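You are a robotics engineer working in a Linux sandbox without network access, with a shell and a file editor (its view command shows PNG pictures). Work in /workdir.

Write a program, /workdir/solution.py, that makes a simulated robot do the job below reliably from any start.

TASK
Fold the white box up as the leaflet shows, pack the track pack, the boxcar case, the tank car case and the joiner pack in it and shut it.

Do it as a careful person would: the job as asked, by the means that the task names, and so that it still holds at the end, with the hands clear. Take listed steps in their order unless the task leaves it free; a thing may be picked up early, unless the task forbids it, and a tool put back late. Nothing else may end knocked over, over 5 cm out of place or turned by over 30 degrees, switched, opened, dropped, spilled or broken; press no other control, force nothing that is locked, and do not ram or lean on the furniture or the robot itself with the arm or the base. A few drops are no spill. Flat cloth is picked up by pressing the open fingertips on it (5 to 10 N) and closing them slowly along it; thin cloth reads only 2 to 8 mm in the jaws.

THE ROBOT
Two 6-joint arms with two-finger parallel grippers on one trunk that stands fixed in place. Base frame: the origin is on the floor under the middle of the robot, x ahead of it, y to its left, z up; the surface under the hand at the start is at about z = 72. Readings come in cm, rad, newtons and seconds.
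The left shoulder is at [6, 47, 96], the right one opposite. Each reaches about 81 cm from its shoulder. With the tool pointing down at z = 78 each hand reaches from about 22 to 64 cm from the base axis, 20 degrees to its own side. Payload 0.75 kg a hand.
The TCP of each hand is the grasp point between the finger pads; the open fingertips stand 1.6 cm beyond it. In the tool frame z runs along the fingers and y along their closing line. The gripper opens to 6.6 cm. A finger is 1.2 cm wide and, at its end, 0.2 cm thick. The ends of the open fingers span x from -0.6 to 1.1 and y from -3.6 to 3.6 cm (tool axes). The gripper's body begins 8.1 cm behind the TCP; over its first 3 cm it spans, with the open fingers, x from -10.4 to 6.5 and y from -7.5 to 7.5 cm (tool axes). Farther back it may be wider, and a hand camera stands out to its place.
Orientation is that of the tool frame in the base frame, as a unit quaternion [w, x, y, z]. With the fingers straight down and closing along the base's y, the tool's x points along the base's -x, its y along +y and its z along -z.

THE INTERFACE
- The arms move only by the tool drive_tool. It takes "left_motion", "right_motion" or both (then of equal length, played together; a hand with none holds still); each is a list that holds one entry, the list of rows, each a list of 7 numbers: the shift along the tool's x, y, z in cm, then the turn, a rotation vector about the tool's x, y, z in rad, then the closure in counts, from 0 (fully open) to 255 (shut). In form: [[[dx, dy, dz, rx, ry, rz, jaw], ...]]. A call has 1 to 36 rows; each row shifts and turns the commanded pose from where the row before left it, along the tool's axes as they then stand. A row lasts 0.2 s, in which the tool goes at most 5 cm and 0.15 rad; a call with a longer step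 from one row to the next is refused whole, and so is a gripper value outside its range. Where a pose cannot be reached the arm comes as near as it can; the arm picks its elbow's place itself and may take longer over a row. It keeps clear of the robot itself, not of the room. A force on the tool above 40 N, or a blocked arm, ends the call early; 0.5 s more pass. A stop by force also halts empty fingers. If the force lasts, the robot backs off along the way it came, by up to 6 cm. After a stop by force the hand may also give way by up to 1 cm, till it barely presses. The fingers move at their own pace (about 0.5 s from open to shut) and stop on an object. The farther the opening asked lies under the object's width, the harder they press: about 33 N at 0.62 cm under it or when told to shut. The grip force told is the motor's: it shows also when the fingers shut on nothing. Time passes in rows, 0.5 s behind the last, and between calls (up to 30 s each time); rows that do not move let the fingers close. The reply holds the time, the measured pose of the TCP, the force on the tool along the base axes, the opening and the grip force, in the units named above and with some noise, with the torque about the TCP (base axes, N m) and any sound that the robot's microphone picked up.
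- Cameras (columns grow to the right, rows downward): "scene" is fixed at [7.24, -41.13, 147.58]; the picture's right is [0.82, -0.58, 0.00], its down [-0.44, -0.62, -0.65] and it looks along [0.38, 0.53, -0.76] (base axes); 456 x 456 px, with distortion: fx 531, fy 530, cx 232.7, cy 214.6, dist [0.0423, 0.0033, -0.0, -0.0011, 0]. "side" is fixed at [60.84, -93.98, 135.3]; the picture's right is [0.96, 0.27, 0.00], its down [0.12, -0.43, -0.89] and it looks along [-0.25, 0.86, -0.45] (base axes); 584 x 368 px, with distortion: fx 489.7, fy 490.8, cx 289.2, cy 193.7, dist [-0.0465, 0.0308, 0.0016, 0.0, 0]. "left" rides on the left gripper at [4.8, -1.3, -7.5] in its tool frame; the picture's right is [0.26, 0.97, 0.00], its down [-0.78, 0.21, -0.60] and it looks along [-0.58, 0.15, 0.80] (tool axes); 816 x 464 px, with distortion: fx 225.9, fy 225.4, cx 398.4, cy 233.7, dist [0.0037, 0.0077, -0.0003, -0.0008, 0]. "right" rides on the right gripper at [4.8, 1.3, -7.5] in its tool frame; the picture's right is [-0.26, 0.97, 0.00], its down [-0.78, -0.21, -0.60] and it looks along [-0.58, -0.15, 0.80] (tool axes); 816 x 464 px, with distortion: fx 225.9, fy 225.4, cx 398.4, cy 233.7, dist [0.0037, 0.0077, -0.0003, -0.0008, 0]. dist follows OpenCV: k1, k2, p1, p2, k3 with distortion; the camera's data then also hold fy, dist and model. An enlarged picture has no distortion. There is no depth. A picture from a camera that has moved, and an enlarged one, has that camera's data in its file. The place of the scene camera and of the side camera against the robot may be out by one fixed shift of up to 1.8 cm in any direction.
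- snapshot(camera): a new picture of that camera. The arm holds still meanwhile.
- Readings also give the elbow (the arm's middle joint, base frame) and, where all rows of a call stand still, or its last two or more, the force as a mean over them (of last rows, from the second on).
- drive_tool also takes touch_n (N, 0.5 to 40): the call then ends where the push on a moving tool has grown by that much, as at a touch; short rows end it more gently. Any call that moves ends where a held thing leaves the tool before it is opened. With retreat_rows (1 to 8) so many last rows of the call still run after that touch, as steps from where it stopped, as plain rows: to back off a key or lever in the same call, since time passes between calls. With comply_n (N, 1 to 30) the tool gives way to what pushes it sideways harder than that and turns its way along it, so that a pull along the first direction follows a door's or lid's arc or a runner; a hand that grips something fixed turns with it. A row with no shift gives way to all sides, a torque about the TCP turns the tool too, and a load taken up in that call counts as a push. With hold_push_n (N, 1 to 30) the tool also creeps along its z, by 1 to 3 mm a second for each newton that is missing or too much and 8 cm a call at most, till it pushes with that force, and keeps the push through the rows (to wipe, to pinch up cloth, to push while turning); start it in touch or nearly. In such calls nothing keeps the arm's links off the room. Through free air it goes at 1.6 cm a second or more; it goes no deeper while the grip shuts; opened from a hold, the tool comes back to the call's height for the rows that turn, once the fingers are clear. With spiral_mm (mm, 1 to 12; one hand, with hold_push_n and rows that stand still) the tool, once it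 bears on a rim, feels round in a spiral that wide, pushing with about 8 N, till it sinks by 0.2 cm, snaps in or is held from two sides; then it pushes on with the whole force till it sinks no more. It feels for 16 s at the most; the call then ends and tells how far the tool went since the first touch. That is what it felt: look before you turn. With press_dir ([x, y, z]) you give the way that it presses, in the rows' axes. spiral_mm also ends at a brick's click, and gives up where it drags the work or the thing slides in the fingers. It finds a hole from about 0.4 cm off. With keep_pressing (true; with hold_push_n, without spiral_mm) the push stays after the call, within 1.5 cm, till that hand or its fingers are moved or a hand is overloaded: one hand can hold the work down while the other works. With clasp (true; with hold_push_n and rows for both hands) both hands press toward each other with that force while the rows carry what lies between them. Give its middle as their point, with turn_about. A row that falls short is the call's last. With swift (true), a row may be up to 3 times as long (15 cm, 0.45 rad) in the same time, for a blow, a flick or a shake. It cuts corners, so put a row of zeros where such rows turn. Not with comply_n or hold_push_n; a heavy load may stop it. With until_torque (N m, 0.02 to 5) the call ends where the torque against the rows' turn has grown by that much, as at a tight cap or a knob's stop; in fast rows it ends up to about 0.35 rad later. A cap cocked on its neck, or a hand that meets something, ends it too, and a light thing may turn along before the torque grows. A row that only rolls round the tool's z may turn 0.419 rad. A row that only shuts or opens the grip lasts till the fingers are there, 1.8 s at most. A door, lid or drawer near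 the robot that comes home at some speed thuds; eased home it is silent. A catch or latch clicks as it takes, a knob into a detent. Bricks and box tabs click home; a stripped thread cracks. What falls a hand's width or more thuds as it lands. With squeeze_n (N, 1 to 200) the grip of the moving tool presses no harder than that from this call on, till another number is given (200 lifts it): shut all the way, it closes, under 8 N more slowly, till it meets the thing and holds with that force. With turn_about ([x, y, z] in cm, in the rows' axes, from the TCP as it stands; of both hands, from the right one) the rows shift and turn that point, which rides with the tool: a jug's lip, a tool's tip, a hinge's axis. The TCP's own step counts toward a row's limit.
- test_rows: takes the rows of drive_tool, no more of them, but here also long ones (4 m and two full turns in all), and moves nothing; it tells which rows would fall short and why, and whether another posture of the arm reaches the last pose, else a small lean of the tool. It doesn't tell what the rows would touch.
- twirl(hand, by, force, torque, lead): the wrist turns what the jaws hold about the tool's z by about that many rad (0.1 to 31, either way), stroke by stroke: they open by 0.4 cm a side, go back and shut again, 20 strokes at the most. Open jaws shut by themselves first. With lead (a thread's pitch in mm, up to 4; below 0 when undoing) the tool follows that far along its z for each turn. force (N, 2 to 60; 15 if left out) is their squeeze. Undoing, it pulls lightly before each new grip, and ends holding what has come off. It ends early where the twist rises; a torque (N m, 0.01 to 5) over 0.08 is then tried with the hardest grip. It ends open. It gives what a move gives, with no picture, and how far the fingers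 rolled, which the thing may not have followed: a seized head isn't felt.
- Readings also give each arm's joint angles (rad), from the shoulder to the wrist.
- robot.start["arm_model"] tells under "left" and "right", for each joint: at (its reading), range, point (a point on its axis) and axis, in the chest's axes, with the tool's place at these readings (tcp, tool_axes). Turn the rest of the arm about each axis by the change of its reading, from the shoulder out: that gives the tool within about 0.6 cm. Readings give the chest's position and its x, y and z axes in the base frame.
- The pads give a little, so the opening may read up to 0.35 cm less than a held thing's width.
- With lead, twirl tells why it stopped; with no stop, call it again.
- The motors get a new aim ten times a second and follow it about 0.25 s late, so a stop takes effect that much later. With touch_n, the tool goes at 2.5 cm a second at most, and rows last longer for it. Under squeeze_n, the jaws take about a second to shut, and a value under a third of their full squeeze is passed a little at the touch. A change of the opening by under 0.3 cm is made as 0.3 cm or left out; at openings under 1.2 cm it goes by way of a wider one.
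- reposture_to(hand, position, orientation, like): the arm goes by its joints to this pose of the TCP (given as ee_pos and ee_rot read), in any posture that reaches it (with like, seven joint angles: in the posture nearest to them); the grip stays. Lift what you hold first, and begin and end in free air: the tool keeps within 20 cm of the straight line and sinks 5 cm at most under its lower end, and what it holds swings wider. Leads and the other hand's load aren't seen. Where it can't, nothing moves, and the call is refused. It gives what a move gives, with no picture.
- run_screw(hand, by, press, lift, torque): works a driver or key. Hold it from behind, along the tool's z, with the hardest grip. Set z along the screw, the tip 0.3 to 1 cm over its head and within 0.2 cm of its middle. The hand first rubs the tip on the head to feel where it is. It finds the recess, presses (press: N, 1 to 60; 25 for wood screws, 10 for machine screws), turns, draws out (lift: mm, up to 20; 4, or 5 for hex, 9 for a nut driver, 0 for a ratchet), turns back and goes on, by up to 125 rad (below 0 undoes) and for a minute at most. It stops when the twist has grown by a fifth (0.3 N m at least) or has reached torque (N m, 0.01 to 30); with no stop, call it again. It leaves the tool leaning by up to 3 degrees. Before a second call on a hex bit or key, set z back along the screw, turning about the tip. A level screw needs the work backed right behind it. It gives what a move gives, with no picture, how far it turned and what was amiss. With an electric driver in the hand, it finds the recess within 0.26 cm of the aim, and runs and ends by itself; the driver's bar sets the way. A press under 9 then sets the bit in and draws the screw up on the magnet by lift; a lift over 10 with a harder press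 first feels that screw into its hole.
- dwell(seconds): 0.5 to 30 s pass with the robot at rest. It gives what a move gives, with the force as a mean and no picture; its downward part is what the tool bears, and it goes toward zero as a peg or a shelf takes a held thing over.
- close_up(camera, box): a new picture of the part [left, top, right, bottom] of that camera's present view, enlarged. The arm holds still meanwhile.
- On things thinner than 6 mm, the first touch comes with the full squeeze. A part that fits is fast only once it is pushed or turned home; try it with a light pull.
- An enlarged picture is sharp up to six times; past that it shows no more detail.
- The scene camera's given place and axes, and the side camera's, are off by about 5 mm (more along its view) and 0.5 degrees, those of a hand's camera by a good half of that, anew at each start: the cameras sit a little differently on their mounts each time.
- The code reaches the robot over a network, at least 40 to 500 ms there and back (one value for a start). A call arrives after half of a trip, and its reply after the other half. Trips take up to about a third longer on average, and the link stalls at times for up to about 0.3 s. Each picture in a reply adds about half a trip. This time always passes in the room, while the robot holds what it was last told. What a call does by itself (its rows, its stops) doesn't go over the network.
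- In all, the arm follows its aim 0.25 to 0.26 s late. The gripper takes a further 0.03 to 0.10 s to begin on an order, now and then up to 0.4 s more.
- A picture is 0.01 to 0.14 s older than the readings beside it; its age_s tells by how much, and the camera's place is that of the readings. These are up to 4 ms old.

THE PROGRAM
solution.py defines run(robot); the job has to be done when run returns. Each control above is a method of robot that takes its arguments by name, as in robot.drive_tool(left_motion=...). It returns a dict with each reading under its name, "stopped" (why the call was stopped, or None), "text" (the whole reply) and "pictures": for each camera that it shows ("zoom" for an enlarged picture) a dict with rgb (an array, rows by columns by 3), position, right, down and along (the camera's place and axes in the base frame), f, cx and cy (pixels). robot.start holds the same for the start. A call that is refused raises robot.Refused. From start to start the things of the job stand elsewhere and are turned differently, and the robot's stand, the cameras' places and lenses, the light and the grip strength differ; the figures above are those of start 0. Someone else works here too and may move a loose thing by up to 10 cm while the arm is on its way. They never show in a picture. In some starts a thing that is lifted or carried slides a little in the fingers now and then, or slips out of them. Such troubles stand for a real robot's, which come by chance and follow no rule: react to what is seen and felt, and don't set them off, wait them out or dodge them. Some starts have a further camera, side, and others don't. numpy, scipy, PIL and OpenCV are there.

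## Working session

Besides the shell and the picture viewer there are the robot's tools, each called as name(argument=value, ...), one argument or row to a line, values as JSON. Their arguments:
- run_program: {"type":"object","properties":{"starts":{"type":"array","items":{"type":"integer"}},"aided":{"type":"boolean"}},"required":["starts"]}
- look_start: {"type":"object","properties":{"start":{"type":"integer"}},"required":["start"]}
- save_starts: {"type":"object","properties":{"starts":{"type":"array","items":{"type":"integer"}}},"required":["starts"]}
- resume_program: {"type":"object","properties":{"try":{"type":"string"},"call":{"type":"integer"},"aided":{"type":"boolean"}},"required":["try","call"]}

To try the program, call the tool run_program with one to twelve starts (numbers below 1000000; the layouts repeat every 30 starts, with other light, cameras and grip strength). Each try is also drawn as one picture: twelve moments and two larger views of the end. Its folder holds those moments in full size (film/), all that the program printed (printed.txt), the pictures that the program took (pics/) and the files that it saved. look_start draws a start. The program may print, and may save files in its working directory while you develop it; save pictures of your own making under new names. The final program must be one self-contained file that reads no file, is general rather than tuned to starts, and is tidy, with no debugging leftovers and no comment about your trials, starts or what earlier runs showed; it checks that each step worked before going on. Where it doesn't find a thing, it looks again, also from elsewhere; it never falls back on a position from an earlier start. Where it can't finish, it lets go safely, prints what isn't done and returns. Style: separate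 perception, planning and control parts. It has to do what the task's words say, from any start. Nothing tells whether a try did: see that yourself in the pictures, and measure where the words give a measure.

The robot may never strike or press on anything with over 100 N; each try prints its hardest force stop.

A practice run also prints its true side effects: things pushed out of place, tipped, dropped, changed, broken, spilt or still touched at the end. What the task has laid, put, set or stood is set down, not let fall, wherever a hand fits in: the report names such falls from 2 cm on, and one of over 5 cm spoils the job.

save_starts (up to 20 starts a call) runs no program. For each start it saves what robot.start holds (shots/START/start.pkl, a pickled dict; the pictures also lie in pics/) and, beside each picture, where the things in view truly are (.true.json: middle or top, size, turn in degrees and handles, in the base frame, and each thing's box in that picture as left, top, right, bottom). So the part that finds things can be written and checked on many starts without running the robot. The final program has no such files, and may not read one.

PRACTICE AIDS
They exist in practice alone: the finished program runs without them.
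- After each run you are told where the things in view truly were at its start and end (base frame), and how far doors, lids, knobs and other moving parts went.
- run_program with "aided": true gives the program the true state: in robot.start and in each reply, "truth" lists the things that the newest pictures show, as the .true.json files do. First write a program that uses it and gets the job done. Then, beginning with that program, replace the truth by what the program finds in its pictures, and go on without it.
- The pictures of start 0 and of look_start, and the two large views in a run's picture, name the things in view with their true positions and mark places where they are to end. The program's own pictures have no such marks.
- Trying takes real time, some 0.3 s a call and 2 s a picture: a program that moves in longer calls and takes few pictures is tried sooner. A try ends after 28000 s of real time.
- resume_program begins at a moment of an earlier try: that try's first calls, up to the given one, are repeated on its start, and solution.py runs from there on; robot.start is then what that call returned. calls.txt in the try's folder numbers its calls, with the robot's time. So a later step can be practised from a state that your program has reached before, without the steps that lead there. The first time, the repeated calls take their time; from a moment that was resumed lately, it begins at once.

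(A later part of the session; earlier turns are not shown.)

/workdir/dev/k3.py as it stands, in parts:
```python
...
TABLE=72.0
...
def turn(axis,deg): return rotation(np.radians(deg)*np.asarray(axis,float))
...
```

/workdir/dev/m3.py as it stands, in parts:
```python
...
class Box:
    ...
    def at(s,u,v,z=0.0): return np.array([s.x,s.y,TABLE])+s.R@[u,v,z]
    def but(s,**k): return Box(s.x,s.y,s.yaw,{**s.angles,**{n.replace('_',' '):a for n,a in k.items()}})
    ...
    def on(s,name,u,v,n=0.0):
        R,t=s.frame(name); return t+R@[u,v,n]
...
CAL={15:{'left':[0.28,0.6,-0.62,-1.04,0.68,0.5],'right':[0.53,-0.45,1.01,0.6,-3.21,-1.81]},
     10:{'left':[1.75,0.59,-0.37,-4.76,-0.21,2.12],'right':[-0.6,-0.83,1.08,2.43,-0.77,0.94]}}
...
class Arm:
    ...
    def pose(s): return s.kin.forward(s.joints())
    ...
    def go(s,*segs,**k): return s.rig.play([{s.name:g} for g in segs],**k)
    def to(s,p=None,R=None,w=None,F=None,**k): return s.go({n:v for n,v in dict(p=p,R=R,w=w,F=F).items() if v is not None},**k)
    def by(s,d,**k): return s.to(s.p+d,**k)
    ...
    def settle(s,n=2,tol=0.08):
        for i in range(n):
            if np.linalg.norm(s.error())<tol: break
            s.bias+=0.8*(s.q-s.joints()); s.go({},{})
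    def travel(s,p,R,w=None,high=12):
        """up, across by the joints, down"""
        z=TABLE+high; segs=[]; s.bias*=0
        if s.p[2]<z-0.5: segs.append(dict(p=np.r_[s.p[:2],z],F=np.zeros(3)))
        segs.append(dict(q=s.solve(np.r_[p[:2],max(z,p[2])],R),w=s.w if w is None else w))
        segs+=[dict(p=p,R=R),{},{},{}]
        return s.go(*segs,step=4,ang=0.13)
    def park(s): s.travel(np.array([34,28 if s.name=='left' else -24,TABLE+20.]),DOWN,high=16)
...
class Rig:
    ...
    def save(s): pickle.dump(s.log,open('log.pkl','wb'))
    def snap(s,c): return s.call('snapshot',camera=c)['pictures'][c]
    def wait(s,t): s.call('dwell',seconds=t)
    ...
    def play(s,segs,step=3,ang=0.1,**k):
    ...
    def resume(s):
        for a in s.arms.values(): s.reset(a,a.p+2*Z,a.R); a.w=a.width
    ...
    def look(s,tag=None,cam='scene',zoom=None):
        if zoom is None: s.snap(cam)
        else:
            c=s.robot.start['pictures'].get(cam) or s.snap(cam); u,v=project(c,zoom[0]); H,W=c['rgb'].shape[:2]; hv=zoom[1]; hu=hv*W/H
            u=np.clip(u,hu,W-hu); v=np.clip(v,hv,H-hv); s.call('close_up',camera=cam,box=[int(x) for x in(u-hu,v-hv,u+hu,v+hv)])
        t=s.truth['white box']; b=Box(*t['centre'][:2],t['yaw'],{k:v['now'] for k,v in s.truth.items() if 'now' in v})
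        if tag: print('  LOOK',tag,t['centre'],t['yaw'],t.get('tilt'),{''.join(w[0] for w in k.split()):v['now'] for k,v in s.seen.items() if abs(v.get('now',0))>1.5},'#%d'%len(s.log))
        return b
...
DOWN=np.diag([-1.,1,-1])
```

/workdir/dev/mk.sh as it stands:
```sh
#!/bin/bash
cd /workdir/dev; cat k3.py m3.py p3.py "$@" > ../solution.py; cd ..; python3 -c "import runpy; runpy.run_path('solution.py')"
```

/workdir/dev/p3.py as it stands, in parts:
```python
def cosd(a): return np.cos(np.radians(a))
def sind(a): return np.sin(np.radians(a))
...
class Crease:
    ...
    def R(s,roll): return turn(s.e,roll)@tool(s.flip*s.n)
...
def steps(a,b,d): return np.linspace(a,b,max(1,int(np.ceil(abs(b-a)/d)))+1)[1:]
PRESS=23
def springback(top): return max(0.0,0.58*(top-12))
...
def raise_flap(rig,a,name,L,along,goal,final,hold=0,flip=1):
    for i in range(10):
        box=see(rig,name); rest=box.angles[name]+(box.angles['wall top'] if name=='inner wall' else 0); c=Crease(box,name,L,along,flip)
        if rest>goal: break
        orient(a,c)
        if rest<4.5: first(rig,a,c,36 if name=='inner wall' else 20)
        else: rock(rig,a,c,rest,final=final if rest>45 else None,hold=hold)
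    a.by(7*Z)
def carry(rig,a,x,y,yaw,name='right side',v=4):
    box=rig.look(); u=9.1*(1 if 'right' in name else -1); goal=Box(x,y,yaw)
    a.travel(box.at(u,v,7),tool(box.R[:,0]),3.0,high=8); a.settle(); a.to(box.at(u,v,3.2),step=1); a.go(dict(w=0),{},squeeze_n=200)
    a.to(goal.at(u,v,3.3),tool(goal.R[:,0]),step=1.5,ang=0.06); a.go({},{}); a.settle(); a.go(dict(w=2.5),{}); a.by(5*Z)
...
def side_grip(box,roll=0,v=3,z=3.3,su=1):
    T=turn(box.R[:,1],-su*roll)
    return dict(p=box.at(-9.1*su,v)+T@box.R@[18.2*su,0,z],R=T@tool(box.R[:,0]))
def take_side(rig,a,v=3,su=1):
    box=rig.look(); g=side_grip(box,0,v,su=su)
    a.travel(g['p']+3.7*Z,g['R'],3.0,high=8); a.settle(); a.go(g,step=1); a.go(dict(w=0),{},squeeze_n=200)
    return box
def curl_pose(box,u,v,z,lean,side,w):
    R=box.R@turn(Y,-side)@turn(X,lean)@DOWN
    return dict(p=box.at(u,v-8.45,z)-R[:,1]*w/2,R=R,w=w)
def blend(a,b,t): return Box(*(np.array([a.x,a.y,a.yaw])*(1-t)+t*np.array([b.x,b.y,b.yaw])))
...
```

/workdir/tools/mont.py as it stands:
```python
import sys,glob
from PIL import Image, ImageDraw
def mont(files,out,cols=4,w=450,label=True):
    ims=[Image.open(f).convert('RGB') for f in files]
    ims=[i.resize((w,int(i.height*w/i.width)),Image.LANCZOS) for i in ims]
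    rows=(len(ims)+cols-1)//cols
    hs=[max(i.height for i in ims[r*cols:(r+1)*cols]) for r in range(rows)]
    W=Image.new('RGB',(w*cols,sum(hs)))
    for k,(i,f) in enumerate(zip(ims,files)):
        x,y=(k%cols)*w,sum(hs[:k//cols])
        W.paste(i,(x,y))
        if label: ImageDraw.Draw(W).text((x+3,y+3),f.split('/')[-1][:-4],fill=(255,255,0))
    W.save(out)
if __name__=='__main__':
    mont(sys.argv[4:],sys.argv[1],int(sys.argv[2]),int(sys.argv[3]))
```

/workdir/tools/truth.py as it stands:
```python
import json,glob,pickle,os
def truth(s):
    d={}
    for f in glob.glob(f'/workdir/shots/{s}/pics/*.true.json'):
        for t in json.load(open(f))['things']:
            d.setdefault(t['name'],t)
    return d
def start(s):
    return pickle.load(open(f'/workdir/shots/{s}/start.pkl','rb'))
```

```bash
cd /workdir; cat > dev/e32.py <<'E'
def ang(rig,tag):
    t=rig.look().angles; fw,wt,iw=t['front wall'],t['wall top'],t['inner wall']; a=np.cumsum([fw,wt,iw]); L=np.array([5.22,0.48,5.32])
    print(tag,fw,wt,iw,'tab v %.2f z %.2f'%(-8.45-(L*cosd(a)).sum(),0.08+(L*sind(a)).sum()),'w',rig.right.width,rig.reply['right_finger_force'],'z %.2f'%(rig.right.pose()[0][2]-TABLE),'#%d'%len(rig.log))
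def run(robot):
    rig=Rig(robot,CAL[15]); a,b=rig.left,rig.right; B0,B1=Box(40,25.5,0),Box(38,14,10)
    try:
        rig.resume()
        take_side(rig,a); a.go(side_grip(B0),{},{},step=1.5,ang=0.06); a.settle()
        a.go(side_grip(B0,16),{},{},step=1,ang=0.05); a.settle()
        g=curl_pose(B0,5.5,-12.5,2.0,45,0,0); b.travel(g['p'],g['R'],0,high=10); b.settle()
        b.go(curl_pose(B0,5.5,-9.9,2.0,45,0,0),{},{},step=0.7); b.settle()
        path=[(0,5,-9.0,3.0,45,0,0),(0.15,4,-7.5,4.3,45,0,0),(0.4,3,-5.5,6.2,45,0,1.5),(0.7,1.5,-3,7.8,45,0,3),(1,0,-0.3,8.6,45,0,4.6),
          (1,0,1.4,8.3,45,0,4.6),(1,0,2.8,7.3,45,0,4.6),(1,0,3.5,5.4,40,5,4.7),(1,0,3.3,3.8,25,12,3.75),(1,0,2.9,2.4,10,20,3.05),(1,0,2.4,1.8,0,22,2.5)]
        segs=[]
        for k in path: B=blend(B0,B1,k[0]); segs.append(dict(left=side_grip(B),right=curl_pose(B,*k[1:])))
        rig.play(segs+[dict(left={},right={})]*2,step=0.7,ang=0.06); b.settle(3); ang(rig,'low')
        for w,z in((1.8,1.6),(1.3,1.3),(0.95,1.0),(0.6,0.7)):
            b.go(curl_pose(B1,0,w-0.08,z,0,22,w),{},{},step=0.3); ang(rig,'close')
        b.go(dict(w=0),{},{}); ang(rig,'shut')
        for S in(12,20,200):
            b.go(dict(w=1.0),{}); ang(rig,'loose'); b.go(curl_pose(B1,0,0.9,2.0,0,22,1.0),{},{},step=0.5); ang(rig,'up')
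            b.go(dict(w=0),{},{},squeeze_n=S); ang(rig,'sq%d'%S)
            b.go(dict(p=b.p-1.0*Z,F=-15*Z),{},{},step=0.3); ang(rig,'drag'); b.go(dict(F=0*Z))
        b.go(dict(w=2.5),{}); ang(rig,'opened'); b.go(dict(p=b.p-10*b.R[:,2])); ang(rig,'free')
        a.go(side_grip(Box(41,22,0),0),{},{},step=1.5,ang=0.06); a.go(side_grip(Box(41,22,0),25),{},{},side_grip(Box(41,22,0),0),{},step=1.5,ang=0.06)
        a.go(dict(w=2.5),{}); a.by(6*Z); ang(rig,'carried'); rig.look('end')
        for l in rig.log:
            t=l['reply'].get('text','')
            if 'click' in t or 'sound' in t: print(t[-200:])
    except Trouble as e: print(e)
    finally: rig.save()
E
dev/mk.sh e32.py && python3 tools/mock.py 15 "{'right side':{'now':90},'white box':{'centre':[41,25.8,72.1],'yaw':-2}}" | tail -30
```

```text
low -0.0 -0.0 0.0 tab v -19.47 z 0.08 w 2.5 0.1 z 1.81 #21
close -0.0 -0.0 0.0 tab v -19.47 z 0.08 w 1.8 0.1 z 2.47 #23
close -0.0 -0.0 0.0 tab v -19.47 z 0.08 w 1.3 0.1 z 2.16 #25
close -0.0 -0.0 0.0 tab v -19.47 z 0.08 w 0.95 0.1 z 1.86 #27
close -0.0 -0.0 0.0 tab v -19.47 z 0.08 w 0.6 0.1 z 1.55 #29
shut -0.0 -0.0 0.0 tab v -19.47 z 0.08 w 0.0 0.1 z 1.55 #31
loose -0.0 -0.0 0.0 tab v -19.47 z 0.08 w 1.0 0.1 z 1.55 #33
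up -0.0 -0.0 0.0 tab v -19.47 z 0.08 w 1.0 0.1 z 3.46 #35
sq12 -0.0 -0.0 0.0 tab v -19.47 z 0.08 w 0.0 0.1 z 3.46 #37
drag -0.0 -0.0 0.0 tab v -19.47 z 0.08 w 0.0 0.1 z -1.97 #39
loose -0.0 -0.0 0.0 tab v -19.47 z 0.08 w 1.0 0.1 z 1.02 #42
up -0.0 -0.0 0.0 tab v -19.47 z 0.08 w 1.0 0.1 z 3.00 #44
sq20 -0.0 -0.0 0.0 tab v -19.47 z 0.08 w 0.0 0.1 z 3.00 #46
drag -0.0 -0.0 0.0 tab v -19.47 z 0.08 w 0.0 0.1 z -1.97 #48
loose -0.0 -0.0 0.0 tab v -19.47 z 0.08 w 1.0 0.1 z 1.02 #51
up -0.0 -0.0 0.0 tab v -19.47 z 0.08 w 1.0 0.1 z 3.00 #53
sq200 -0.0 -0.0 0.0 tab v -19.47 z 0.08 w 0.0 0.1 z 3.00 #55
drag -0.0 -0.0 0.0 tab v -19.47 z 0.08 w 0.0 0.1 z -1.97 #57
opened -0.0 -0.0 0.0 tab v -19.47 z 0.08 w 2.5 0.1 z 1.02 #60
free -0.0 -0.0 0.0 tab v -19.47 z 0.08 w 2.5 0.1 z 10.92 #62
carried -0.0 -0.0 0.0 tab v -19.47 z 0.08 w 2.5 0.1 z 10.92 #67
  LOOK end [41, 25.8, 72.1] -2 0 {'rs': 90} #68
mock time 73.3
```

resume_program(
  try="045_start15",
  call=221,
  aided=true,
)

```text
start 15: the program ran to its end; ended at 476 s after 74 calls; force stops 0; side effects: none; picture: runs/049_start15/film.png
truly, at the start (base frame, cm): white box middle [36.1, 13.2, 72.1], turned 12.0 degrees; track pack middle [42.5, -18.4, 73.5], turned -91.0 degrees; white box inside top [36.1, 13.4, 72.2], turned 12.0 degrees; boxcar case middle [28.5, -17.6, 73.6], turned -90.0 degrees; tank car case middle [35.5, -18.0, 73.6], turned -97.0 degrees; joiner pack middle [49.4, -18.8, 73.6], turned -99.0 degrees; packing board middle [39.0, -18.2, 72.3], turned -93.0 degrees; white box front wall middle [38.4, 2.4, 72.1], turned to -0.0 degrees (shut 90.0, open 0.0); white box left side middle [24.6, 10.9, 72.1], turned to -0.0 degrees (shut 90.0, open 0.0); white box wall top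 middle [38.9, -0.4, 72.1], turned to -0.0 degrees (shut 90.0, open 0.0); white box left front ear middle [26.9, 0.0, 72.1], turned to -0.0 degrees (shut 90.0, open 0.0); white box back wall middle [33.8, 24.1, 72.1], turned to -0.0 degrees (shut 90.0, open 0.0); white box right side middle [47.6, 15.6, 72.1], turned to -0.0 degrees (shut 90.0, open 0.0); white box inner wall middle [39.5, -3.1, 72.1], turned to 0.0 degrees (shut 90.0, open 0.0); white box left back ear middle [22.4, 21.6, 72.1], turned to 0.0 degrees (shut 90.0, open 0.0); white box right front ear middle [49.8, 4.7, 72.1], turned to -0.0 degrees (shut 90.0, open 0.0)
truly, at the end (base frame, cm): white box middle [41.9, 21.5, 72.1], turned 0.0 degrees; track pack middle [42.5, -18.4, 73.5], turned -91.0 degrees; white box inside top [41.9, 21.6, 72.2], turned 0.0 degrees; boxcar case middle [28.5, -17.6, 73.6], turned -90.0 degrees; tank car case middle [35.5, -18.0, 73.6], turned -97.0 degrees; joiner pack middle [49.4, -18.8, 73.6], turned -99.0 degrees; white box right side middle [50.9, 21.6, 74.7], turned to 90.7 degrees (shut 90.0, open 0.0); white box right back ear middle [48.1, 29.6, 74.7], turned to 93.6 degrees (shut 90.0, open 0.0); white box left front ear middle [35.8, 13.2, 74.7], turned to 89.6 degrees (shut 90.0, open 0.0); white box wall top middle [41.9, 13.2, 77.3], turned to 89.8 degrees (shut 90.0, open 0.0); white box front wall middle [41.9, 13.0, 74.7], turned to 89.5 degrees (shut 90.0, open 0.0); white box inner wall middle [41.9, 13.5, 74.7], turned to 89.4 degrees (shut 90.0, open 0.0); white box right front ear middle [48.1, 13.3, 74.6], turned to 89.6 degrees (shut 90.0, open 0.0); white box back wall middle [41.8, 32.6, 72.1], turned to -0.4 degrees (shut 90.0, open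 0.0); white box left back ear middle [35.5, 29.6, 74.7], turned to 90.9 degrees (shut 90.0, open 0.0); white box left side middle [32.8, 21.4, 74.7], turned to 90.4 degrees (shut 90.0, open 0.0)
truly, parts that move: white box front wall turns from 90 (shut) to 0 (open) degrees: -0 at the start, -0 to 90.5 on the way, 89.5 at the end; white box left side turns from 90 (shut) to 0 (open) degrees: -0 at the start, -0 to 90.4 on the way, 90.4 at the end; white box wall top turns from 90 (shut) to 0 (open) degrees: -0 at the start, -0.2 to 102.1 on the way, 89.8 at the end; white box left front ear turns from 90 (shut) to 0 (open) degrees: -0 at the start, -0 to 92.7 on the way, 89.6 at the end; white box back wall turns from 90 (shut) to 0 (open) degrees: -0 at the start, -0.7 to 3.2 on the way, -0.4 at the end; white box right side turns from 90 (shut) to 0 (open) degrees: -0 at the start, -0 to 91.5 on the way, 90.7 at the end; white box inner wall turns from 90 (shut) to 0 (open) degrees: 0 at the start, 0 to 93.3 on the way, 89.4 at the end; white box left back ear turns from 90 (shut) to 0 (open) degrees: 0 at the start, 0 to 91.9 on the way, 90.9 at the end
low 90.5 101.9 56.5 tab v -6.02 z 0.23 w 2.45 0.4 z 1.62 #26
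close 89.5 99.4 63.7 tab v -6.43 z 0.15 w 1.9 5.4 z 1.40 #28
close 89.1 90.9 75.6 tab v -6.73 z 0.15 w 1.6 17.9 z 1.39 #30
STOP stopped in row 4 (right hand): the held thing left the tool; the commanded pose is now the measured one #31
close 89.5 86.4 92.7 tab v -7.89 z 0.02 w 0.92 0.1 z 1.07 #33
close 89.5 87.2 93.3 tab v -8.02 z 0.01 w 0.66 2.1 z 1.15 #35
shut 89.5 87.3 93.3 tab v -8.03 z 0.01 w 0.54 31.9 z 1.17 #37
loose 89.5 87.0 92.2 tab v -7.90 z 0.01 w 1.04 0.0 z 1.24 #39
up 89.5 87.0 92.2 tab v -7.90 z 0.01 w 1.06 0.1 z 2.37 #41
  TEXT heard: click, click
sq12 89.5 87.8 92.7 tab v -8.02 z 0.00 w 0.58 13.7 z 2.42 #43
drag 89.5 88.1 92.4 tab v -8.02 z -0.00 w 0.61 11.6 z 1.61 #45
loose 89.5 87.9 91.3 tab v -7.90 z 0.00 w 0.98 0.1 z 1.52 #48
up 89.5 87.9 91.3 tab v -7.90 z 0.00 w 0.98 0.1 z 2.50 #50
sq20 89.5 88.7 91.9 tab v -8.03 z -0.01 w 0.58 19.3 z 2.48 #52
drag 90.4 88.7 91.8 tab v -8.02 z -0.01 w 0.58 20.2 z 2.50 #54
loose 89.5 88.7 90.5 tab v -7.90 z -0.00 w 0.95 0.0 z 2.52 #57
up 89.5 88.7 90.5 tab v -7.90 z -0.00 w 0.94 0.2 z 2.42 #59
sq200 89.6 90.2 90.3 tab v -8.02 z -0.02 w 0.54 31.9 z 2.43 #61
drag 90.0 90.2 90.3 tab v -8.02 z -0.02 w 0.55 32.5 z 2.43 #63
opened 89.5 89.8 89.4 tab v -7.89 z -0.01 w 2.54 0.1 z 2.37 #66
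free 89.5 89.8 89.4 tab v -7.89 z -0.01 w 2.54 0.1 z 10.66 #68
carried 89.5 89.8 89.4 tab v -7.89 z -0.01 w 2.54 0.1 z 10.74 #73
  LOOK end [41.9, 21.5, 72.1] 0.0 0 {'rs': 90.7, 'rbe': 93.6, 'lfe': 89.6, 'wt': 89.8, 'fw': 89.5, 'iw': 89.4, 'rfe': 89.6, 'lbe': 90.9, 'ls': 90.4} #74
 -20.71, 104.19]
right joints allow a turn about the tool's z of: [1.92, -4.014]
chest position: [0.01, -0.0, 95.99]
chest axes: [[1.0, 0.0, 0.0], [0.0, 1.0, 0.0], [0.0, 0.0, 1.0]]
heard: click, click
```

```bash
cd /workdir
cat > dev/e33.py <<'E'
def run(robot):
    rig=Rig(robot,CAL[15]); a,b=rig.left,rig.right
    try:
        rig.resume(); b.park(); carry(rig,a,44,15,0); rig.look('carried')
        raise_flap(rig,a,'right lid wing',4.65,0,80,165,8)
        raise_flap(rig,a,'left lid wing',4.65,0,80,165,8)
        raise_flap(rig,a,'lid flap',4.6,5,80,167,8)
        rig.look('done')
    except Trouble as e: print(e)
    finally: rig.save()
E
sed -i 's/^PRESS=23/PRESS=20/' dev/p3.py
dev/mk.sh e33.py && python3 tools/mock.py 15 "{'right side':{'now':90},'white box':{'centre':[44,15,72.1],'yaw':0}}" | tail -3 | cut -c1-200; cat tools/mock.py | head -60
```

```text
  ==> top 0.0 rest 0.0 []
  LOOK done [44, 15, 72.1] 0 0 {'rs': 90} #608
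mock time 459.29999999999876
"""dry run of solution.py: perfect arms, constant truth"""
import sys,runpy,copy,numpy as np,os
sys.path.insert(0,'/workdir/tools')
from truth import start,truth
from scipy.spatial.transform import Rotation as Ro
ns={}; exec(open('/workdir/dev/k3.py').read(),ns)
class Refused(Exception): pass
class Mock:
    Refused=Refused
    def __init__(s,n,over=None):
        s.start=start(n); s.T=list(truth(n).values())
        for t in s.T:
            t.update((over or {}).get(t['name'].replace('white box ',''),{}))
        s.start['truth']=s.T; s.r={k:v for k,v in s.start.items() if k not in('pictures','arm_model')}; s.r['text']=''
        s.K={h:ns['Kinematics'](s.start['arm_model'][h],np.array([0,0,96.])) for h in('left','right')}
    def put(s,h,p,R):
        q=s.K[h].inverse(p+1.6*R[:,2],R)
        if q is None: print('MOCK: out of reach',h,p); return
        s.r[h+'_ee_pos']=list(p); s.r[h+'_ee_rot']=list(np.roll(Ro.from_matrix(R).as_quat(),1)); s.r[h+'_joint angles']=[q[0],q[1],0,*q[2:]]
    def drive_tool(s,**k):
        for h in('left','right'):
            for row in k.get(h+'_motion',[[]])[0]:
                if np.linalg.norm(row[:3])>5 or (np.linalg.norm(row[3:6])>0.15): raise Refused('step %s'%row)
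                p=np.array(s.r[h+'_ee_pos']); R=Ro.from_quat(np.roll(s.r[h+'_ee_rot'],-1)).as_matrix()
                s.put(h,p+R@row[:3],R@Ro.from_rotvec(row[3:6]).as_matrix()); s.r[h+'_grip_width']=round(6.59*(1-row[6]/255),2)
        s.r['t']+=0.5+0.2*max(len(k.get(h+'_motion',[[]])[0]) for h in('left','right'))
        return dict(s.r)
    def reposture_to(s,hand,position,orientation,**k):
        s.put(hand,np.array(position),Ro.from_quat(np.roll(orientation,-1)).as_matrix()); return dict(s.r)
    def dwell(s,seconds): s.r['t']+=seconds; return dict(s.r)
    def snapshot(s,camera): return dict(pictures={camera:s.start['pictures'][camera]},truth=s.T,text='',stopped=None)
    def close_up(s,camera,box): return dict(pictures={'zoom':s.start['pictures'][camera]},truth=s.T,text='',stopped=None)
if __name__=='__main__':
    os.makedirs('/tmp/mock',exist_ok=True); os.chdir('/tmp/mock')
    m=Mock(int(sys.argv[1]),eval(sys.argv[2]) if len(sys.argv)>2 else None); runpy.run_path('/workdir/solution.py')['run'](m); print('mock time',m.r['t'])
```

resume_program(
  try="049_start15",
  call=295,
  aided=true,
)

```text
start 15: the program ran to its end; ended at 810 s after 223 calls; force stops 0; side effects: none; picture: runs/050_start15/film.png
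truly, at the start (base frame, cm): white box middle [36.1, 13.2, 72.1], turned 12.0 degrees; track pack middle [42.5, -18.4, 73.5], turned -91.0 degrees; white box inside top [36.1, 13.4, 72.2], turned 12.0 degrees; boxcar case middle [28.5, -17.6, 73.6], turned -90.0 degrees; tank car case middle [35.5, -18.0, 73.6], turned -97.0 degrees; joiner pack middle [49.4, -18.8, 73.6], turned -99.0 degrees; packing board middle [39.0, -18.2, 72.3], turned -93.0 degrees; white box front wall middle [38.4, 2.4, 72.1], turned to -0.0 degrees (shut 90.0, open 0.0); white box left side middle [24.6, 10.9, 72.1], turned to -0.0 degrees (shut 90.0, open 0.0); white box wall top middle [38.9, -0.4, 72.1], turned to -0.0 degrees (shut 90.0, open 0.0); white box left front ear middle [26.9, 0.0, 72.1], turned to -0.0 degrees (shut 90.0, open 0.0); white box back wall middle [33.8, 24.1, 72.1], turned to -0.0 degrees (shut 90.0, open 0.0); white box right side middle [47.6, 15.6, 72.1], turned to -0.0 degrees (shut 90.0, open 0.0); white box inner wall middle [39.5, -3.1, 72.1], turned to 0.0 degrees (shut 90.0, open 0.0); white box left back ear middle [22.4, 21.6, 72.1], turned to 0.0 degrees (shut 90.0, open 0.0); white box right front ear middle [49.8, 4.7, 72.1], turned to -0.0 degrees (shut 90.0, open 0.0)
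truly, at the end (base frame, cm): white box middle [42.6, 14.1, 72.1], turned 9.0 degrees; track pack middle [42.5, -18.4, 73.5], turned -91.0 degrees; white box inside top [42.6, 14.2, 72.2], turned 9.0 degrees; boxcar case middle [28.5, -17.6, 73.6], turned -90.0 degrees; tank car case middle [35.5, -18.0, 73.6], turned -97.0 degrees; joiner pack middle [49.4, -18.8, 73.6], turned -99.0 degrees; white box lid flap middle [38.0, 43.2, 74.3], turned to 98.9 degrees (shut 90.0, open 0.0); white box right lid wing middle [47.4, 37.2, 74.1], turned to 99.1 degrees (shut 90.0, open 0.0); white box lid middle [39.2, 35.6, 72.1], turned to 0.1 degrees (shut 90.0, open 0.0); white box left lid wing middle [30.8, 34.6, 74.1], turned to 99.0 degrees (shut 90.0, open 0.0); white box back wall middle [40.8, 25.0, 72.1], turned to -0.2 degrees (shut 90.0, open 0.0); white box right back ear middle [47.5, 23.0, 74.7], turned to 93.2 degrees (shut 90.0, open 0.0); packing board middle [39.0, -18.2, 72.3], turned -93.0 degrees; white box left back ear middle [35.1, 21.2, 74.7], turned to 90.5 degrees (shut 90.0, open 0.0); white box right side middle [51.5, 15.5, 74.7], turned to 90.5 degrees (shut 90.0, open 0.0); white box left side middle [33.6, 12.6, 74.7], turned to 90.2 degrees (shut 90.0, open 0.0)
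truly, parts that move: white box front wall turns from 90 (shut) to 0 (open) degrees: -0 at the start, -0 to 90.5 on the way, 89.5 at the end; white box left side turns from 90 (shut) to 0 (open) degrees: -0 at the start, -0 to 90.4 on the way, 90.2 at the end; white box wall top turns from 90 (shut) to 0 (open) degrees: -0 at the start, -0.2 to 102.1 on the way, 89.9 at the end; white box left front ear turns from 90 (shut) to 0 (open) degrees: -0 at the start, -0 to 92.7 on the way, 89.6 at the end; white box back wall turns from 90 (shut) to 0 (open) degrees: -0 at the start, -1 to 3.2 on the way, -0.2 at the end; white box right side turns from 90 (shut) to 0 (open) degrees: -0 at the start, -0 to 91.5 on the way, 90.5 at the end; white box inner wall turns from 90 (shut) to 0 (open) degrees: 0 at the start, 0 to 93.3 on the way, 89.4 at the end; white box left back ear turns from 90 (shut) to 0 (open) degrees: 0 at the start, 0 to 91.9 on the way, 90.5 at the end
, 6.8), (5.95, 6.2), (5.92, 9.3), (4.28, 0.0)]
catch right lid wing lands 1 gap 0.46 roll -1.2 -1.2 Te -0.48 end [-1.45  4.37  0.23] w 5.82 5.5 Fz 12.1
  ==> top 27.2 rest 8.1 [(5.81, 4.4), (5.78, 8.6), (5.76, 9.6), (5.71, 9.3), (5.26, 5.5)]
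STOP stopped in row 13 (left hand): the held thing left the tool; the commanded pose is now the measured one #57
  TEXT left hand out of reach, approached as far as the arm can: row 3 (row 3: the arm can't take that pose from this posture; short by 0.3 cm and 0.035 rad)
STOP short #60
  rock D 1.54 w 6.13/6.16 4.46/5.45 top 65 23.1 rest 31.0 23.1 crease err 0.71 #62
  TEXT left hand out of reach, approached as far as the arm can: row 9 (row 9: the arm can't take that pose from this posture; short by 0.4 cm and 0.017 rad)
STOP short #69
  rock D 1.86 w 5.46/6.20 4.67/4.89 top 85 60.1 rest 42.5 28.7 crease err 1.94 #73
  rock D 2.06 w 5.47/6.21 3.78/4.49 top 95 77.3 rest 48.0 37.1 crease err 1.51 #84
  rock D 2.43 w 5.48/6.23 3.08/3.36 top 115 118.4 rest 59.7 58.7 crease err 0.08 #94
  folded l [44.06 37.74 72.41] off [-0.03 -0.23  0.01] [ 0.4 -0.2 -0.1] F [2.2, -1.7, 24.6] w 0.94 0.1 #103
  rock D 3.72 w 5.98/6.27 2.30/2.59 top 165 (146.4, 168.0) rest 88.7 99.4 crease err -0.11 #109
catch left lid wing lands 3 gap 1.11 roll -1.3 -1.3 Te -0.24 end [-0.48  4.52  0.57] w 5.0 4.3 Fz 22.2
  ==> top 24.4 rest 6.5 [(5.0, 4.5), (4.98, 9.2), (4.97, 9.0), (4.94, 9.6), (4.9, 9.6)]
  rock D 1.52 w 5.99/6.15 5.12/5.47 top 64 65.1 rest 30.3 30.1 crease err -0.10 #142
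  rock D 2.12 w 5.87/6.22 3.58/4.37 top 98 103.9 rest 49.6 53.2 crease err -0.09 #152
  folded l [33.71 37.01 72.28] off [-0.16  0.24 -0.07] [ 0.4 -0.  -0.9] F [-8.9, -0.1, 27.8] w 0.85 0.1 #160
  rock D 3.35 w 5.76/6.27 1.98/2.33 top 165 (142.8, 165.8) rest 88.7 99.1 crease err -0.18 #166
catch lid flap lands 1 gap 0.72 roll -1.3 -1.3 Te -0.24 end [-1.17  4.51  0.33] w 5.68 6.1 Fz 23.8
  ==> top 26.8 rest 9.8 [(5.68, 5.9), (5.66, 8.6), (5.63, 9.6), (5.58, 10.8), (5.42, 9.8)]
  rock D 1.61 w 6.04/6.16 5.09/5.38 top 68 67.5 rest 32.5 31.5 crease err 0.19 #194
  rock D 2.22 w 5.47/6.22 3.40/4.16 top 101 106.4 rest 51.8 54.3 crease err 0.02 #205
  folded l [43.2  41.5  72.31] off [-0.33 -0.01 -0.02] [-1.1  0.3  1.3] F [-1.3, 5.6, 28.3] w 0.92 0.2 #214
  rock D 3.46 w 5.63/6.27 2.02/2.40 top 167 (141.9, 164.6) rest 89.9 98.9 crease err 0.07 #220
  LOOK done [42.6, 14.1, 72.1] 9.0 0 {'lf': 98.9, 'rlw': 99.1, 'llw': 99.0, 'rbe': 93.2, 'lbe': 90.5, 'rs': 90.5, 'ls': 90.2} #223
```

```bash
cd /workdir
cat > dev/e34.py <<'E'
def lean_tool(box,lean,side=0): return box.R@turn(Y,-side)@turn(X,lean)@DOWN
def run(robot):
    rig=Rig(robot,CAL[15]); a,b=rig.left,rig.right
    try:
        rig.resume(); carry(rig,a,39,13,12); B=rig.look('carried'); a.park()
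        R=lean_tool(B,0,25); b.travel(B.at(2,-8.2,7.5),R,2.5,high=9); b.settle(); b.to(B.at(2,-8.2,2.8),step=1); b.settle(); b.go(dict(w=0),{},squeeze_n=200); B=rig.look('clamped')
        def tuck(al,n=2.6):
            S=B.but(back_wall=al,lid_flap=95); return dict(p=S.on('lid flap',3,30+n),R=lean_tool(B,al))
        g=tuck(0,7); a.travel(g['p'],g['R'],3.0,high=10); a.settle(); a.go(tuck(0),step=1); a.go(dict(w=0),{}); 
        a.go(*[tuck(t) for t in steps(0,50,5)],{},step=2); rig.look('lifted'); rig.wait(3); a.go(*[tuck(t) for t in steps(50,28,5)],dict(w=3),{},tuck(28,8),step=2); S=rig.look('released')
        def push(al,fi,s=13.3,n=0.0):
            S=B.but(back_wall=al,lid=fi); lean=np.interp(al+fi,[30,90,180],[-65,-50,-25])
            return dict(p=S.on('lid',2,13.69+s,-0.2-n),R=lean_tool(B,lean))
        al=S.angles['back wall']
        g=push(al,0,21,2); a.travel(g['p'],g['R'],0,high=20); a.go(push(al,0,13.3,2),step=1.5); a.settle()
        for t in(50,70,90): a.go(*[push(x,0) for x in steps(al,t,5)],{},step=1.5); al=t; rig.look('push %d'%t)
        fi=0
        for t in(20,35):  a.go(*[push(90,x) for x in steps(fi,t,5)],{},step=1.5); fi=t; rig.look('lid %d'%t)
        b.go(dict(w=2.5),{}); b.go(dict(p=b.p-5*b.R[:,2]),dict(p=B.at(2,-13,8),w=0)); b.to(B.at(2,-10,2),lean_tool(B,40,10)); b.to(B.at(2,-8.8,2),step=0.5); b.settle(); rig.look('stop')
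        for t in(45,55,65,72,78,84,90):  a.go(*[push(90,x) for x in steps(fi,t,3)],{},step=1); fi=t; rig.look('lid %d'%t)
        rig.snap('side') if 'side' in robot.start['pictures'] else 0
        a.go(dict(p=a.p-0.4*Z,F=-8*Z),{},{}); rig.look('pressed'); rig.wait(10); rig.look('waited')
        a.go(dict(F=0*Z),dict(p=a.p+2*Z),step=0.3); rig.look('up 2'); a.by(8*Z,step=1); rig.look('free'); b.by(-6*b.R[:,2]); rig.wait(10); rig.look('end')
    except Trouble as e: print(e)
    finally: rig.save()
E
dev/mk.sh e34.py && python3 tools/mock.py 15 "{'back wall':{'now':26},'right side':{'now':90},'white box':{'centre':[39,13,72.1],'yaw':12}}" | tail -5 | cut -c1-200
```

```text
  LOOK waited [39, 13, 72.1] 12 0 {'bw': 26, 'rs': 90} #70
  LOOK up 2 [39, 13, 72.1] 12 0 {'bw': 26, 'rs': 90} #72
  LOOK free [39, 13, 72.1] 12 0 {'bw': 26, 'rs': 90} #74
  LOOK end [39, 13, 72.1] 12 0 {'bw': 26, 'rs': 90} #77
mock time 112.99999999999996
```

resume_program(
  try="050_start15",
  call=518,
  aided=true,
)

```text
start 15: the program ran to its end; ended at 938 s after 80 calls; force stops 3, the hardest at 46 N; side effects: none; picture: runs/051_start15/film.png
truly, at the start (base frame, cm): white box middle [36.1, 13.2, 72.1], turned 12.0 degrees; track pack middle [42.5, -18.4, 73.5], turned -91.0 degrees; white box inside top [36.1, 13.4, 72.2], turned 12.0 degrees; boxcar case middle [28.5, -17.6, 73.6], turned -90.0 degrees; tank car case middle [35.5, -18.0, 73.6], turned -97.0 degrees; joiner pack middle [49.4, -18.8, 73.6], turned -99.0 degrees; packing board middle [39.0, -18.2, 72.3], turned -93.0 degrees; white box front wall middle [38.4, 2.4, 72.1], turned to -0.0 degrees (shut 90.0, open 0.0); white box left side middle [24.6, 10.9, 72.1], turned to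 -0.0 degrees (shut 90.0, open 0.0); white box wall top middle [38.9, -0.4, 72.1], turned to -0.0 degrees (shut 90.0, open 0.0); white box left front ear middle [26.9, 0.0, 72.1], turned to -0.0 degrees (shut 90.0, open 0.0); white box back wall middle [33.8, 24.1, 72.1], turned to -0.0 degrees (shut 90.0, open 0.0); white box right side middle [47.6, 15.6, 72.1], turned to -0.0 degrees (shut 90.0, open 0.0); white box inner wall middle [39.5, -3.1, 72.1], turned to 0.0 degrees (shut 90.0, open 0.0); white box left back ear middle [22.4, 21.6, 72.1], turned to 0.0 degrees (shut 90.0, open 0.0); white box right front ear middle [49.8, 4.7, 72.1], turned to -0.0 degrees (shut 90.0, open 0.0)
truly, at the end (base frame, cm): white box middle [39.3, 13.0, 72.1], turned 12.0 degrees; track pack middle [42.5, -18.4, 73.5], turned -91.0 degrees; white box inside top [39.3, 13.1, 72.2], turned 12.0 degrees; boxcar case middle [28.5, -17.6, 73.6], turned -90.0 degrees; tank car case middle [35.5, -18.0, 73.6], turned -97.0 degrees; joiner pack middle [49.4, -18.8, 73.6], turned -99.0 degrees; white box wall top middle [41.0, 4.9, 77.3], turned to 90.5 degrees (shut 90.0, open 0.0); white box front wall middle [41.0, 4.7, 74.7], turned to 89.5 degrees (shut 90.0, open 0.0); white box inner wall middle [40.9, 5.2, 74.7], turned to 88.7 degrees (shut 90.0, open 0.0); white box right front ear middle [47.0, 6.2, 74.7], turned to 89.6 degrees (shut 90.0, open 0.0); white box right side middle [48.2, 14.9, 74.7], turned to 90.5 degrees (shut 90.0, open 0.0); white box left side middle [30.4, 11.1, 74.7], turned to 90.2 degrees (shut 90.0, open 0.0); packing board middle [39.0, -18.2, 72.3], turned -93.0 degrees; white box right back ear middle [43.8, 22.2, 74.6], turned to 93.1 degrees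 (shut 90.0, open 0.0); white box left back ear middle [31.4, 19.7, 74.7], turned to 90.4 degrees (shut 90.0, open 0.0); white box back wall middle [37.0, 23.8, 72.4], turned to 7.4 degrees (shut 90.0, open 0.0)
truly, parts that move: white box front wall turns from 90 (shut) to 0 (open) degrees: -0 at the start, -0 to 90.1 on the way, 89.5 at the end; white box left side turns from 90 (shut) to 0 (open) degrees: -0 at the start, -0 to 90.4 on the way, 90.2 at the end; white box wall top turns from 90 (shut) to 0 (open) degrees: -0 at the start, -0 to 91 on the way, 90.5 at the end; white box left front ear turns from 90 (shut) to 0 (open) degrees: -0 at the start, -0 to 89.7 on the way, 89.6 at the end; white box back wall turns from 90 (shut) to 0 (open) degrees: -0 at the start, -1 to 7.4 on the way, 7.4 at the end; white box right side turns from 90 (shut) to 0 (open) degrees: -0 at the start, -0 to 90.7 on the way, 90.5 at the end; white box inner wall turns from 90 (shut) to 0 (open) degrees: 0 at the start, 0 to 89.6 on the way, 88.7 at the end; white box left back ear turns from 90 (shut) to 0 (open) degrees: 0 at the start, 0 to 90.9 on the way, 90.4 at the end
 LOOK lid 20 [39.3, 12.8, 72.1] 12.0 0 {'iw': 89.5, 'fw': 89.5, 'wt': 91.0, 'rfe': 89.6, 'lfe': 89.6, 'rs': 90.5, 'ls': 90.2, 'rbe': 93.1, 'lbe': 90.4, 'bw': 7.2} #46
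  LOOK lid 35 [39.3, 12.8, 72.1] 12.0 0 {'iw': 89.5, 'fw': 89.5, 'wt': 91.0, 'rfe': 89.6, 'lfe': 89.6, 'rs': 90.5, 'ls': 90.2, 'rbe': 93.1, 'lbe': 90.4, 'bw': 7.2} #48
  LOOK stop [39.3, 13.0, 72.1] 12.0 0 {'fw': 89.5, 'iw': 88.7, 'wt': 90.5, 'rfe': 89.6, 'lfe': 89.6, 'rs': 90.5, 'ls': 90.2, 'rbe': 93.1, 'lbe': 90.4, 'bw': 7.4} #55
  LOOK lid 45 [39.3, 13.0, 72.1] 12.0 0 {'fw': 89.5, 'iw': 88.7, 'wt': 90.5, 'rfe': 89.6, 'lfe': 89.6, 'rs': 90.5, 'ls': 90.2, 'rbe': 93.1, 'lbe': 90.4, 'bw': 7.4} #57
  LOOK lid 55 [39.3, 13.0, 72.1] 12.0 0 {'fw': 89.5, 'iw': 88.7, 'wt': 90.5, 'rfe': 89.6, 'lfe': 89.6, 'rs': 90.5, 'ls': 90.2, 'rbe': 93.1, 'lbe': 90.4, 'bw': 7.4} #59
  LOOK lid 65 [39.3, 13.0, 72.1] 12.0 0 {'fw': 89.5, 'iw': 88.7, 'wt': 90.5, 'rfe': 89.6, 'lfe': 89.6, 'rs': 90.5, 'ls': 90.2, 'rbe': 93.1, 'lbe': 90.4, 'bw': 7.4} #61
  LOOK lid 72 [39.3, 13.0, 72.1] 12.0 0 {'fw': 89.5, 'iw': 88.7, 'wt': 90.5, 'rfe': 89.6, 'lfe': 89.6, 'rs': 90.5, 'rbe': 93.1, 'ls': 90.2, 'lbe': 90.4, 'bw': 7.4} #63
  LOOK lid 78 [39.3, 13.0, 72.1] 12.0 0 {'fw': 89.5, 'iw': 88.7, 'wt': 90.5, 'rfe': 89.6, 'lfe': 89.6, 'rs': 90.5, 'rbe': 93.1, 'ls': 90.2, 'lbe': 90.4, 'bw': 7.4} #65
  LOOK lid 84 [39.3, 13.0, 72.1] 12.0 0 {'fw': 89.5, 'iw': 88.7, 'wt': 90.5, 'rfe': 89.6, 'lfe': 89.6, 'rs': 90.5, 'ls': 90.2, 'rbe': 93.1, 'lbe': 90.4, 'bw': 7.4} #67
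  LOOK lid 90 [39.3, 13.0, 72.1] 12.0 0 {'fw': 89.5, 'iw': 88.7, 'wt': 90.5, 'rfe': 89.6, 'lfe': 89.6, 'rs': 90.5, 'ls': 90.2, 'rbe': 93.1, 'lbe': 90.4, 'bw': 7.4} #69
  LOOK pressed [39.3, 13.0, 72.1] 12.0 0 {'fw': 89.5, 'iw': 88.7, 'wt': 90.5, 'rfe': 89.6, 'lfe': 89.6, 'rs': 90.5, 'ls': 90.2, 'rbe': 93.1, 'lbe': 90.4, 'bw': 7.4} #71
  LOOK waited [39.3, 13.0, 72.1] 12.0 0 {'fw': 89.5, 'iw': 88.7, 'wt': 90.5, 'rfe': 89.6, 'lfe': 89.6, 'rs': 90.5, 'ls': 90.2, 'rbe': 93.1, 'lbe': 90.4, 'bw': 7.4} #73
  LOOK up 2 [39.3, 13.0, 72.1] 12.0 0 {'fw': 89.5, 'iw': 88.7, 'wt': 90.5, 'rfe': 89.6, 'lfe': 89.6, 'rs': 90.5, 'ls': 90.2, 'rbe': 93.1, 'lbe': 90.4, 'bw': 7.4} #75
  LOOK free [39.3, 13.0, 72.1] 12.0 0 {'fw': 89.5, 'iw': 88.7, 'wt': 90.5, 'rfe': 89.6, 'lfe': 89.6, 'rs': 90.5, 'ls': 90.2, 'rbe': 93.1, 'lbe': 90.4, 'bw': 7.4} #77
  LOOK end [39.3, 13.0, 72.1] 12.0 0 {'wt': 90.5, 'fw': 89.5, 'iw': 88.7, 'rfe': 89.6, 'lfe': 89.6, 'rs': 90.5, 'ls': 90.2, 'rbe': 93.1, 'lbe': 90.4} #80
```

```bash
cd /workdir; cut -c1-200 runs/051_start15/printed.txt | head -14; ls runs/051_start15/pics | grep png | head -8; P=runs/051_start15/pics; python3 tools/mont.py pics/t.png 4 330 $(ls $P/*scene.png | head -9 | tail -7) $(ls $P/*scene.png | tail -1)
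```

```text
  LOOK carried [39.1, 12.9, 72.1] 13.0 0 {'rs': 90.5, 'rbe': 93.1, 'rfe': 89.6, 'wt': 89.9, 'iw': 89.3, 'fw': 89.5, 'lbe': 90.5, 'rlw': 99.1, 'ls': 90.2} #15
  LOOK clamped [39.2, 12.8, 72.1] 13.0 0 {'iw': 89.6, 'fw': 89.5, 'wt': 91.0, 'rfe': 89.6, 'lfe': 89.6, 'rs': 90.5, 'ls': 90.2, 'rbe': 93.1, 'lbe': 90.5} #25
  LOOK lifted [39.3, 12.7, 72.2] 12.0 1 {'iw': 89.5, 'fw': 90.0, 'wt': 91.0, 'lf': 86.2, 'rfe': 89.6, 'lfe': 89.6, 'l': 14.2, 'rlw': 99.1, 'rs': 90.5, 'ls': 90.2} #32
  LOOK released [39.3, 12.7, 72.1] 12.0 0 {'iw': 89.5, 'fw': 89.5, 'wt': 91.0, 'rfe': 89.6, 'lfe': 89.6, 'rs': 90.5, 'ls': 90.2, 'rlw': 99.1, 'lf': 88.1, 'rbe': 93.1} #35
STOP stopped in row 10 (left hand): the force on the tool passed its limit at 43 N (the readings are from after the stop); th #37
STOP stopped in row 4 (left hand): the force on the tool passed its limit at 46 N (the readings are from after the stop); the #38
STOP stopped in row 4 (left hand): the force on the tool passed its limit at 40 N (the readings are from after the stop); the #39
  LOOK push 50 [39.3, 12.8, 72.1] 12.0 0 {'iw': 89.5, 'fw': 89.5, 'wt': 91.0, 'rfe': 89.6, 'lf': 88.1, 'lfe': 89.6, 'rs': 90.5, 'ls': 90.2, 'l': -3.7, 'rlw': 99.1} #40
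  LOOK push 70 [39.3, 12.8, 72.1] 12.0 0 {'iw': 89.5, 'fw': 89.5, 'wt': 91.0, 'rfe': 89.6, 'lfe': 89.6, 'rs': 90.5, 'ls': 90.2, 'rbe': 93.1, 'rlw': 99.1, 'lbe': 90.4} #42
  LOOK push 90 [39.3, 12.8, 72.1] 12.0 0 {'iw': 89.5, 'fw': 89.5, 'wt': 91.0, 'rfe': 89.6, 'lfe': 89.6, 'rs': 90.5, 'ls': 90.2, 'rbe': 93.1, 'lbe': 90.4, 'bw': 7.2} #44
  LOOK lid 20 [39.3, 12.8, 72.1] 12.0 0 {'iw': 89.5, 'fw': 89.5, 'wt': 91.0, 'rfe': 89.6, 'lfe': 89.6, 'rs': 90.5, 'ls': 90.2, 'rbe': 93.1, 'lbe': 90.4, 'bw': 7.2} #46
  LOOK lid 35 [39.3, 12.8, 72.1] 12.0 0 {'iw': 89.5, 'fw': 89.5, 'wt': 91.0, 'rfe': 89.6, 'lfe': 89.6, 'rs': 90.5, 'ls': 90.2, 'rbe': 93.1, 'lbe': 90.4, 'bw': 7.2} #48
  LOOK stop [39.3, 13.0, 72.1] 12.0 0 {'fw': 89.5, 'iw': 88.7, 'wt': 90.5, 'rfe': 89.6, 'lfe': 89.6, 'rs': 90.5, 'ls': 90.2, 'rbe': 93.1, 'lbe': 90.4, 'bw': 7.4} #55
  LOOK lid 45 [39.3, 13.0, 72.1] 12.0 0 {'fw': 89.5, 'iw': 88.7, 'wt': 90.5, 'rfe': 89.6, 'lfe': 89.6, 'rs': 90.5, 'ls': 90.2, 'rbe': 93.1, 'lbe': 90.4, 'bw': 7.4} #57
570_scene.png
573_scene.png
585_scene.png
595_scene.png
602_scene.png
605_scene.png
610_scene.png
612_scene.png
```

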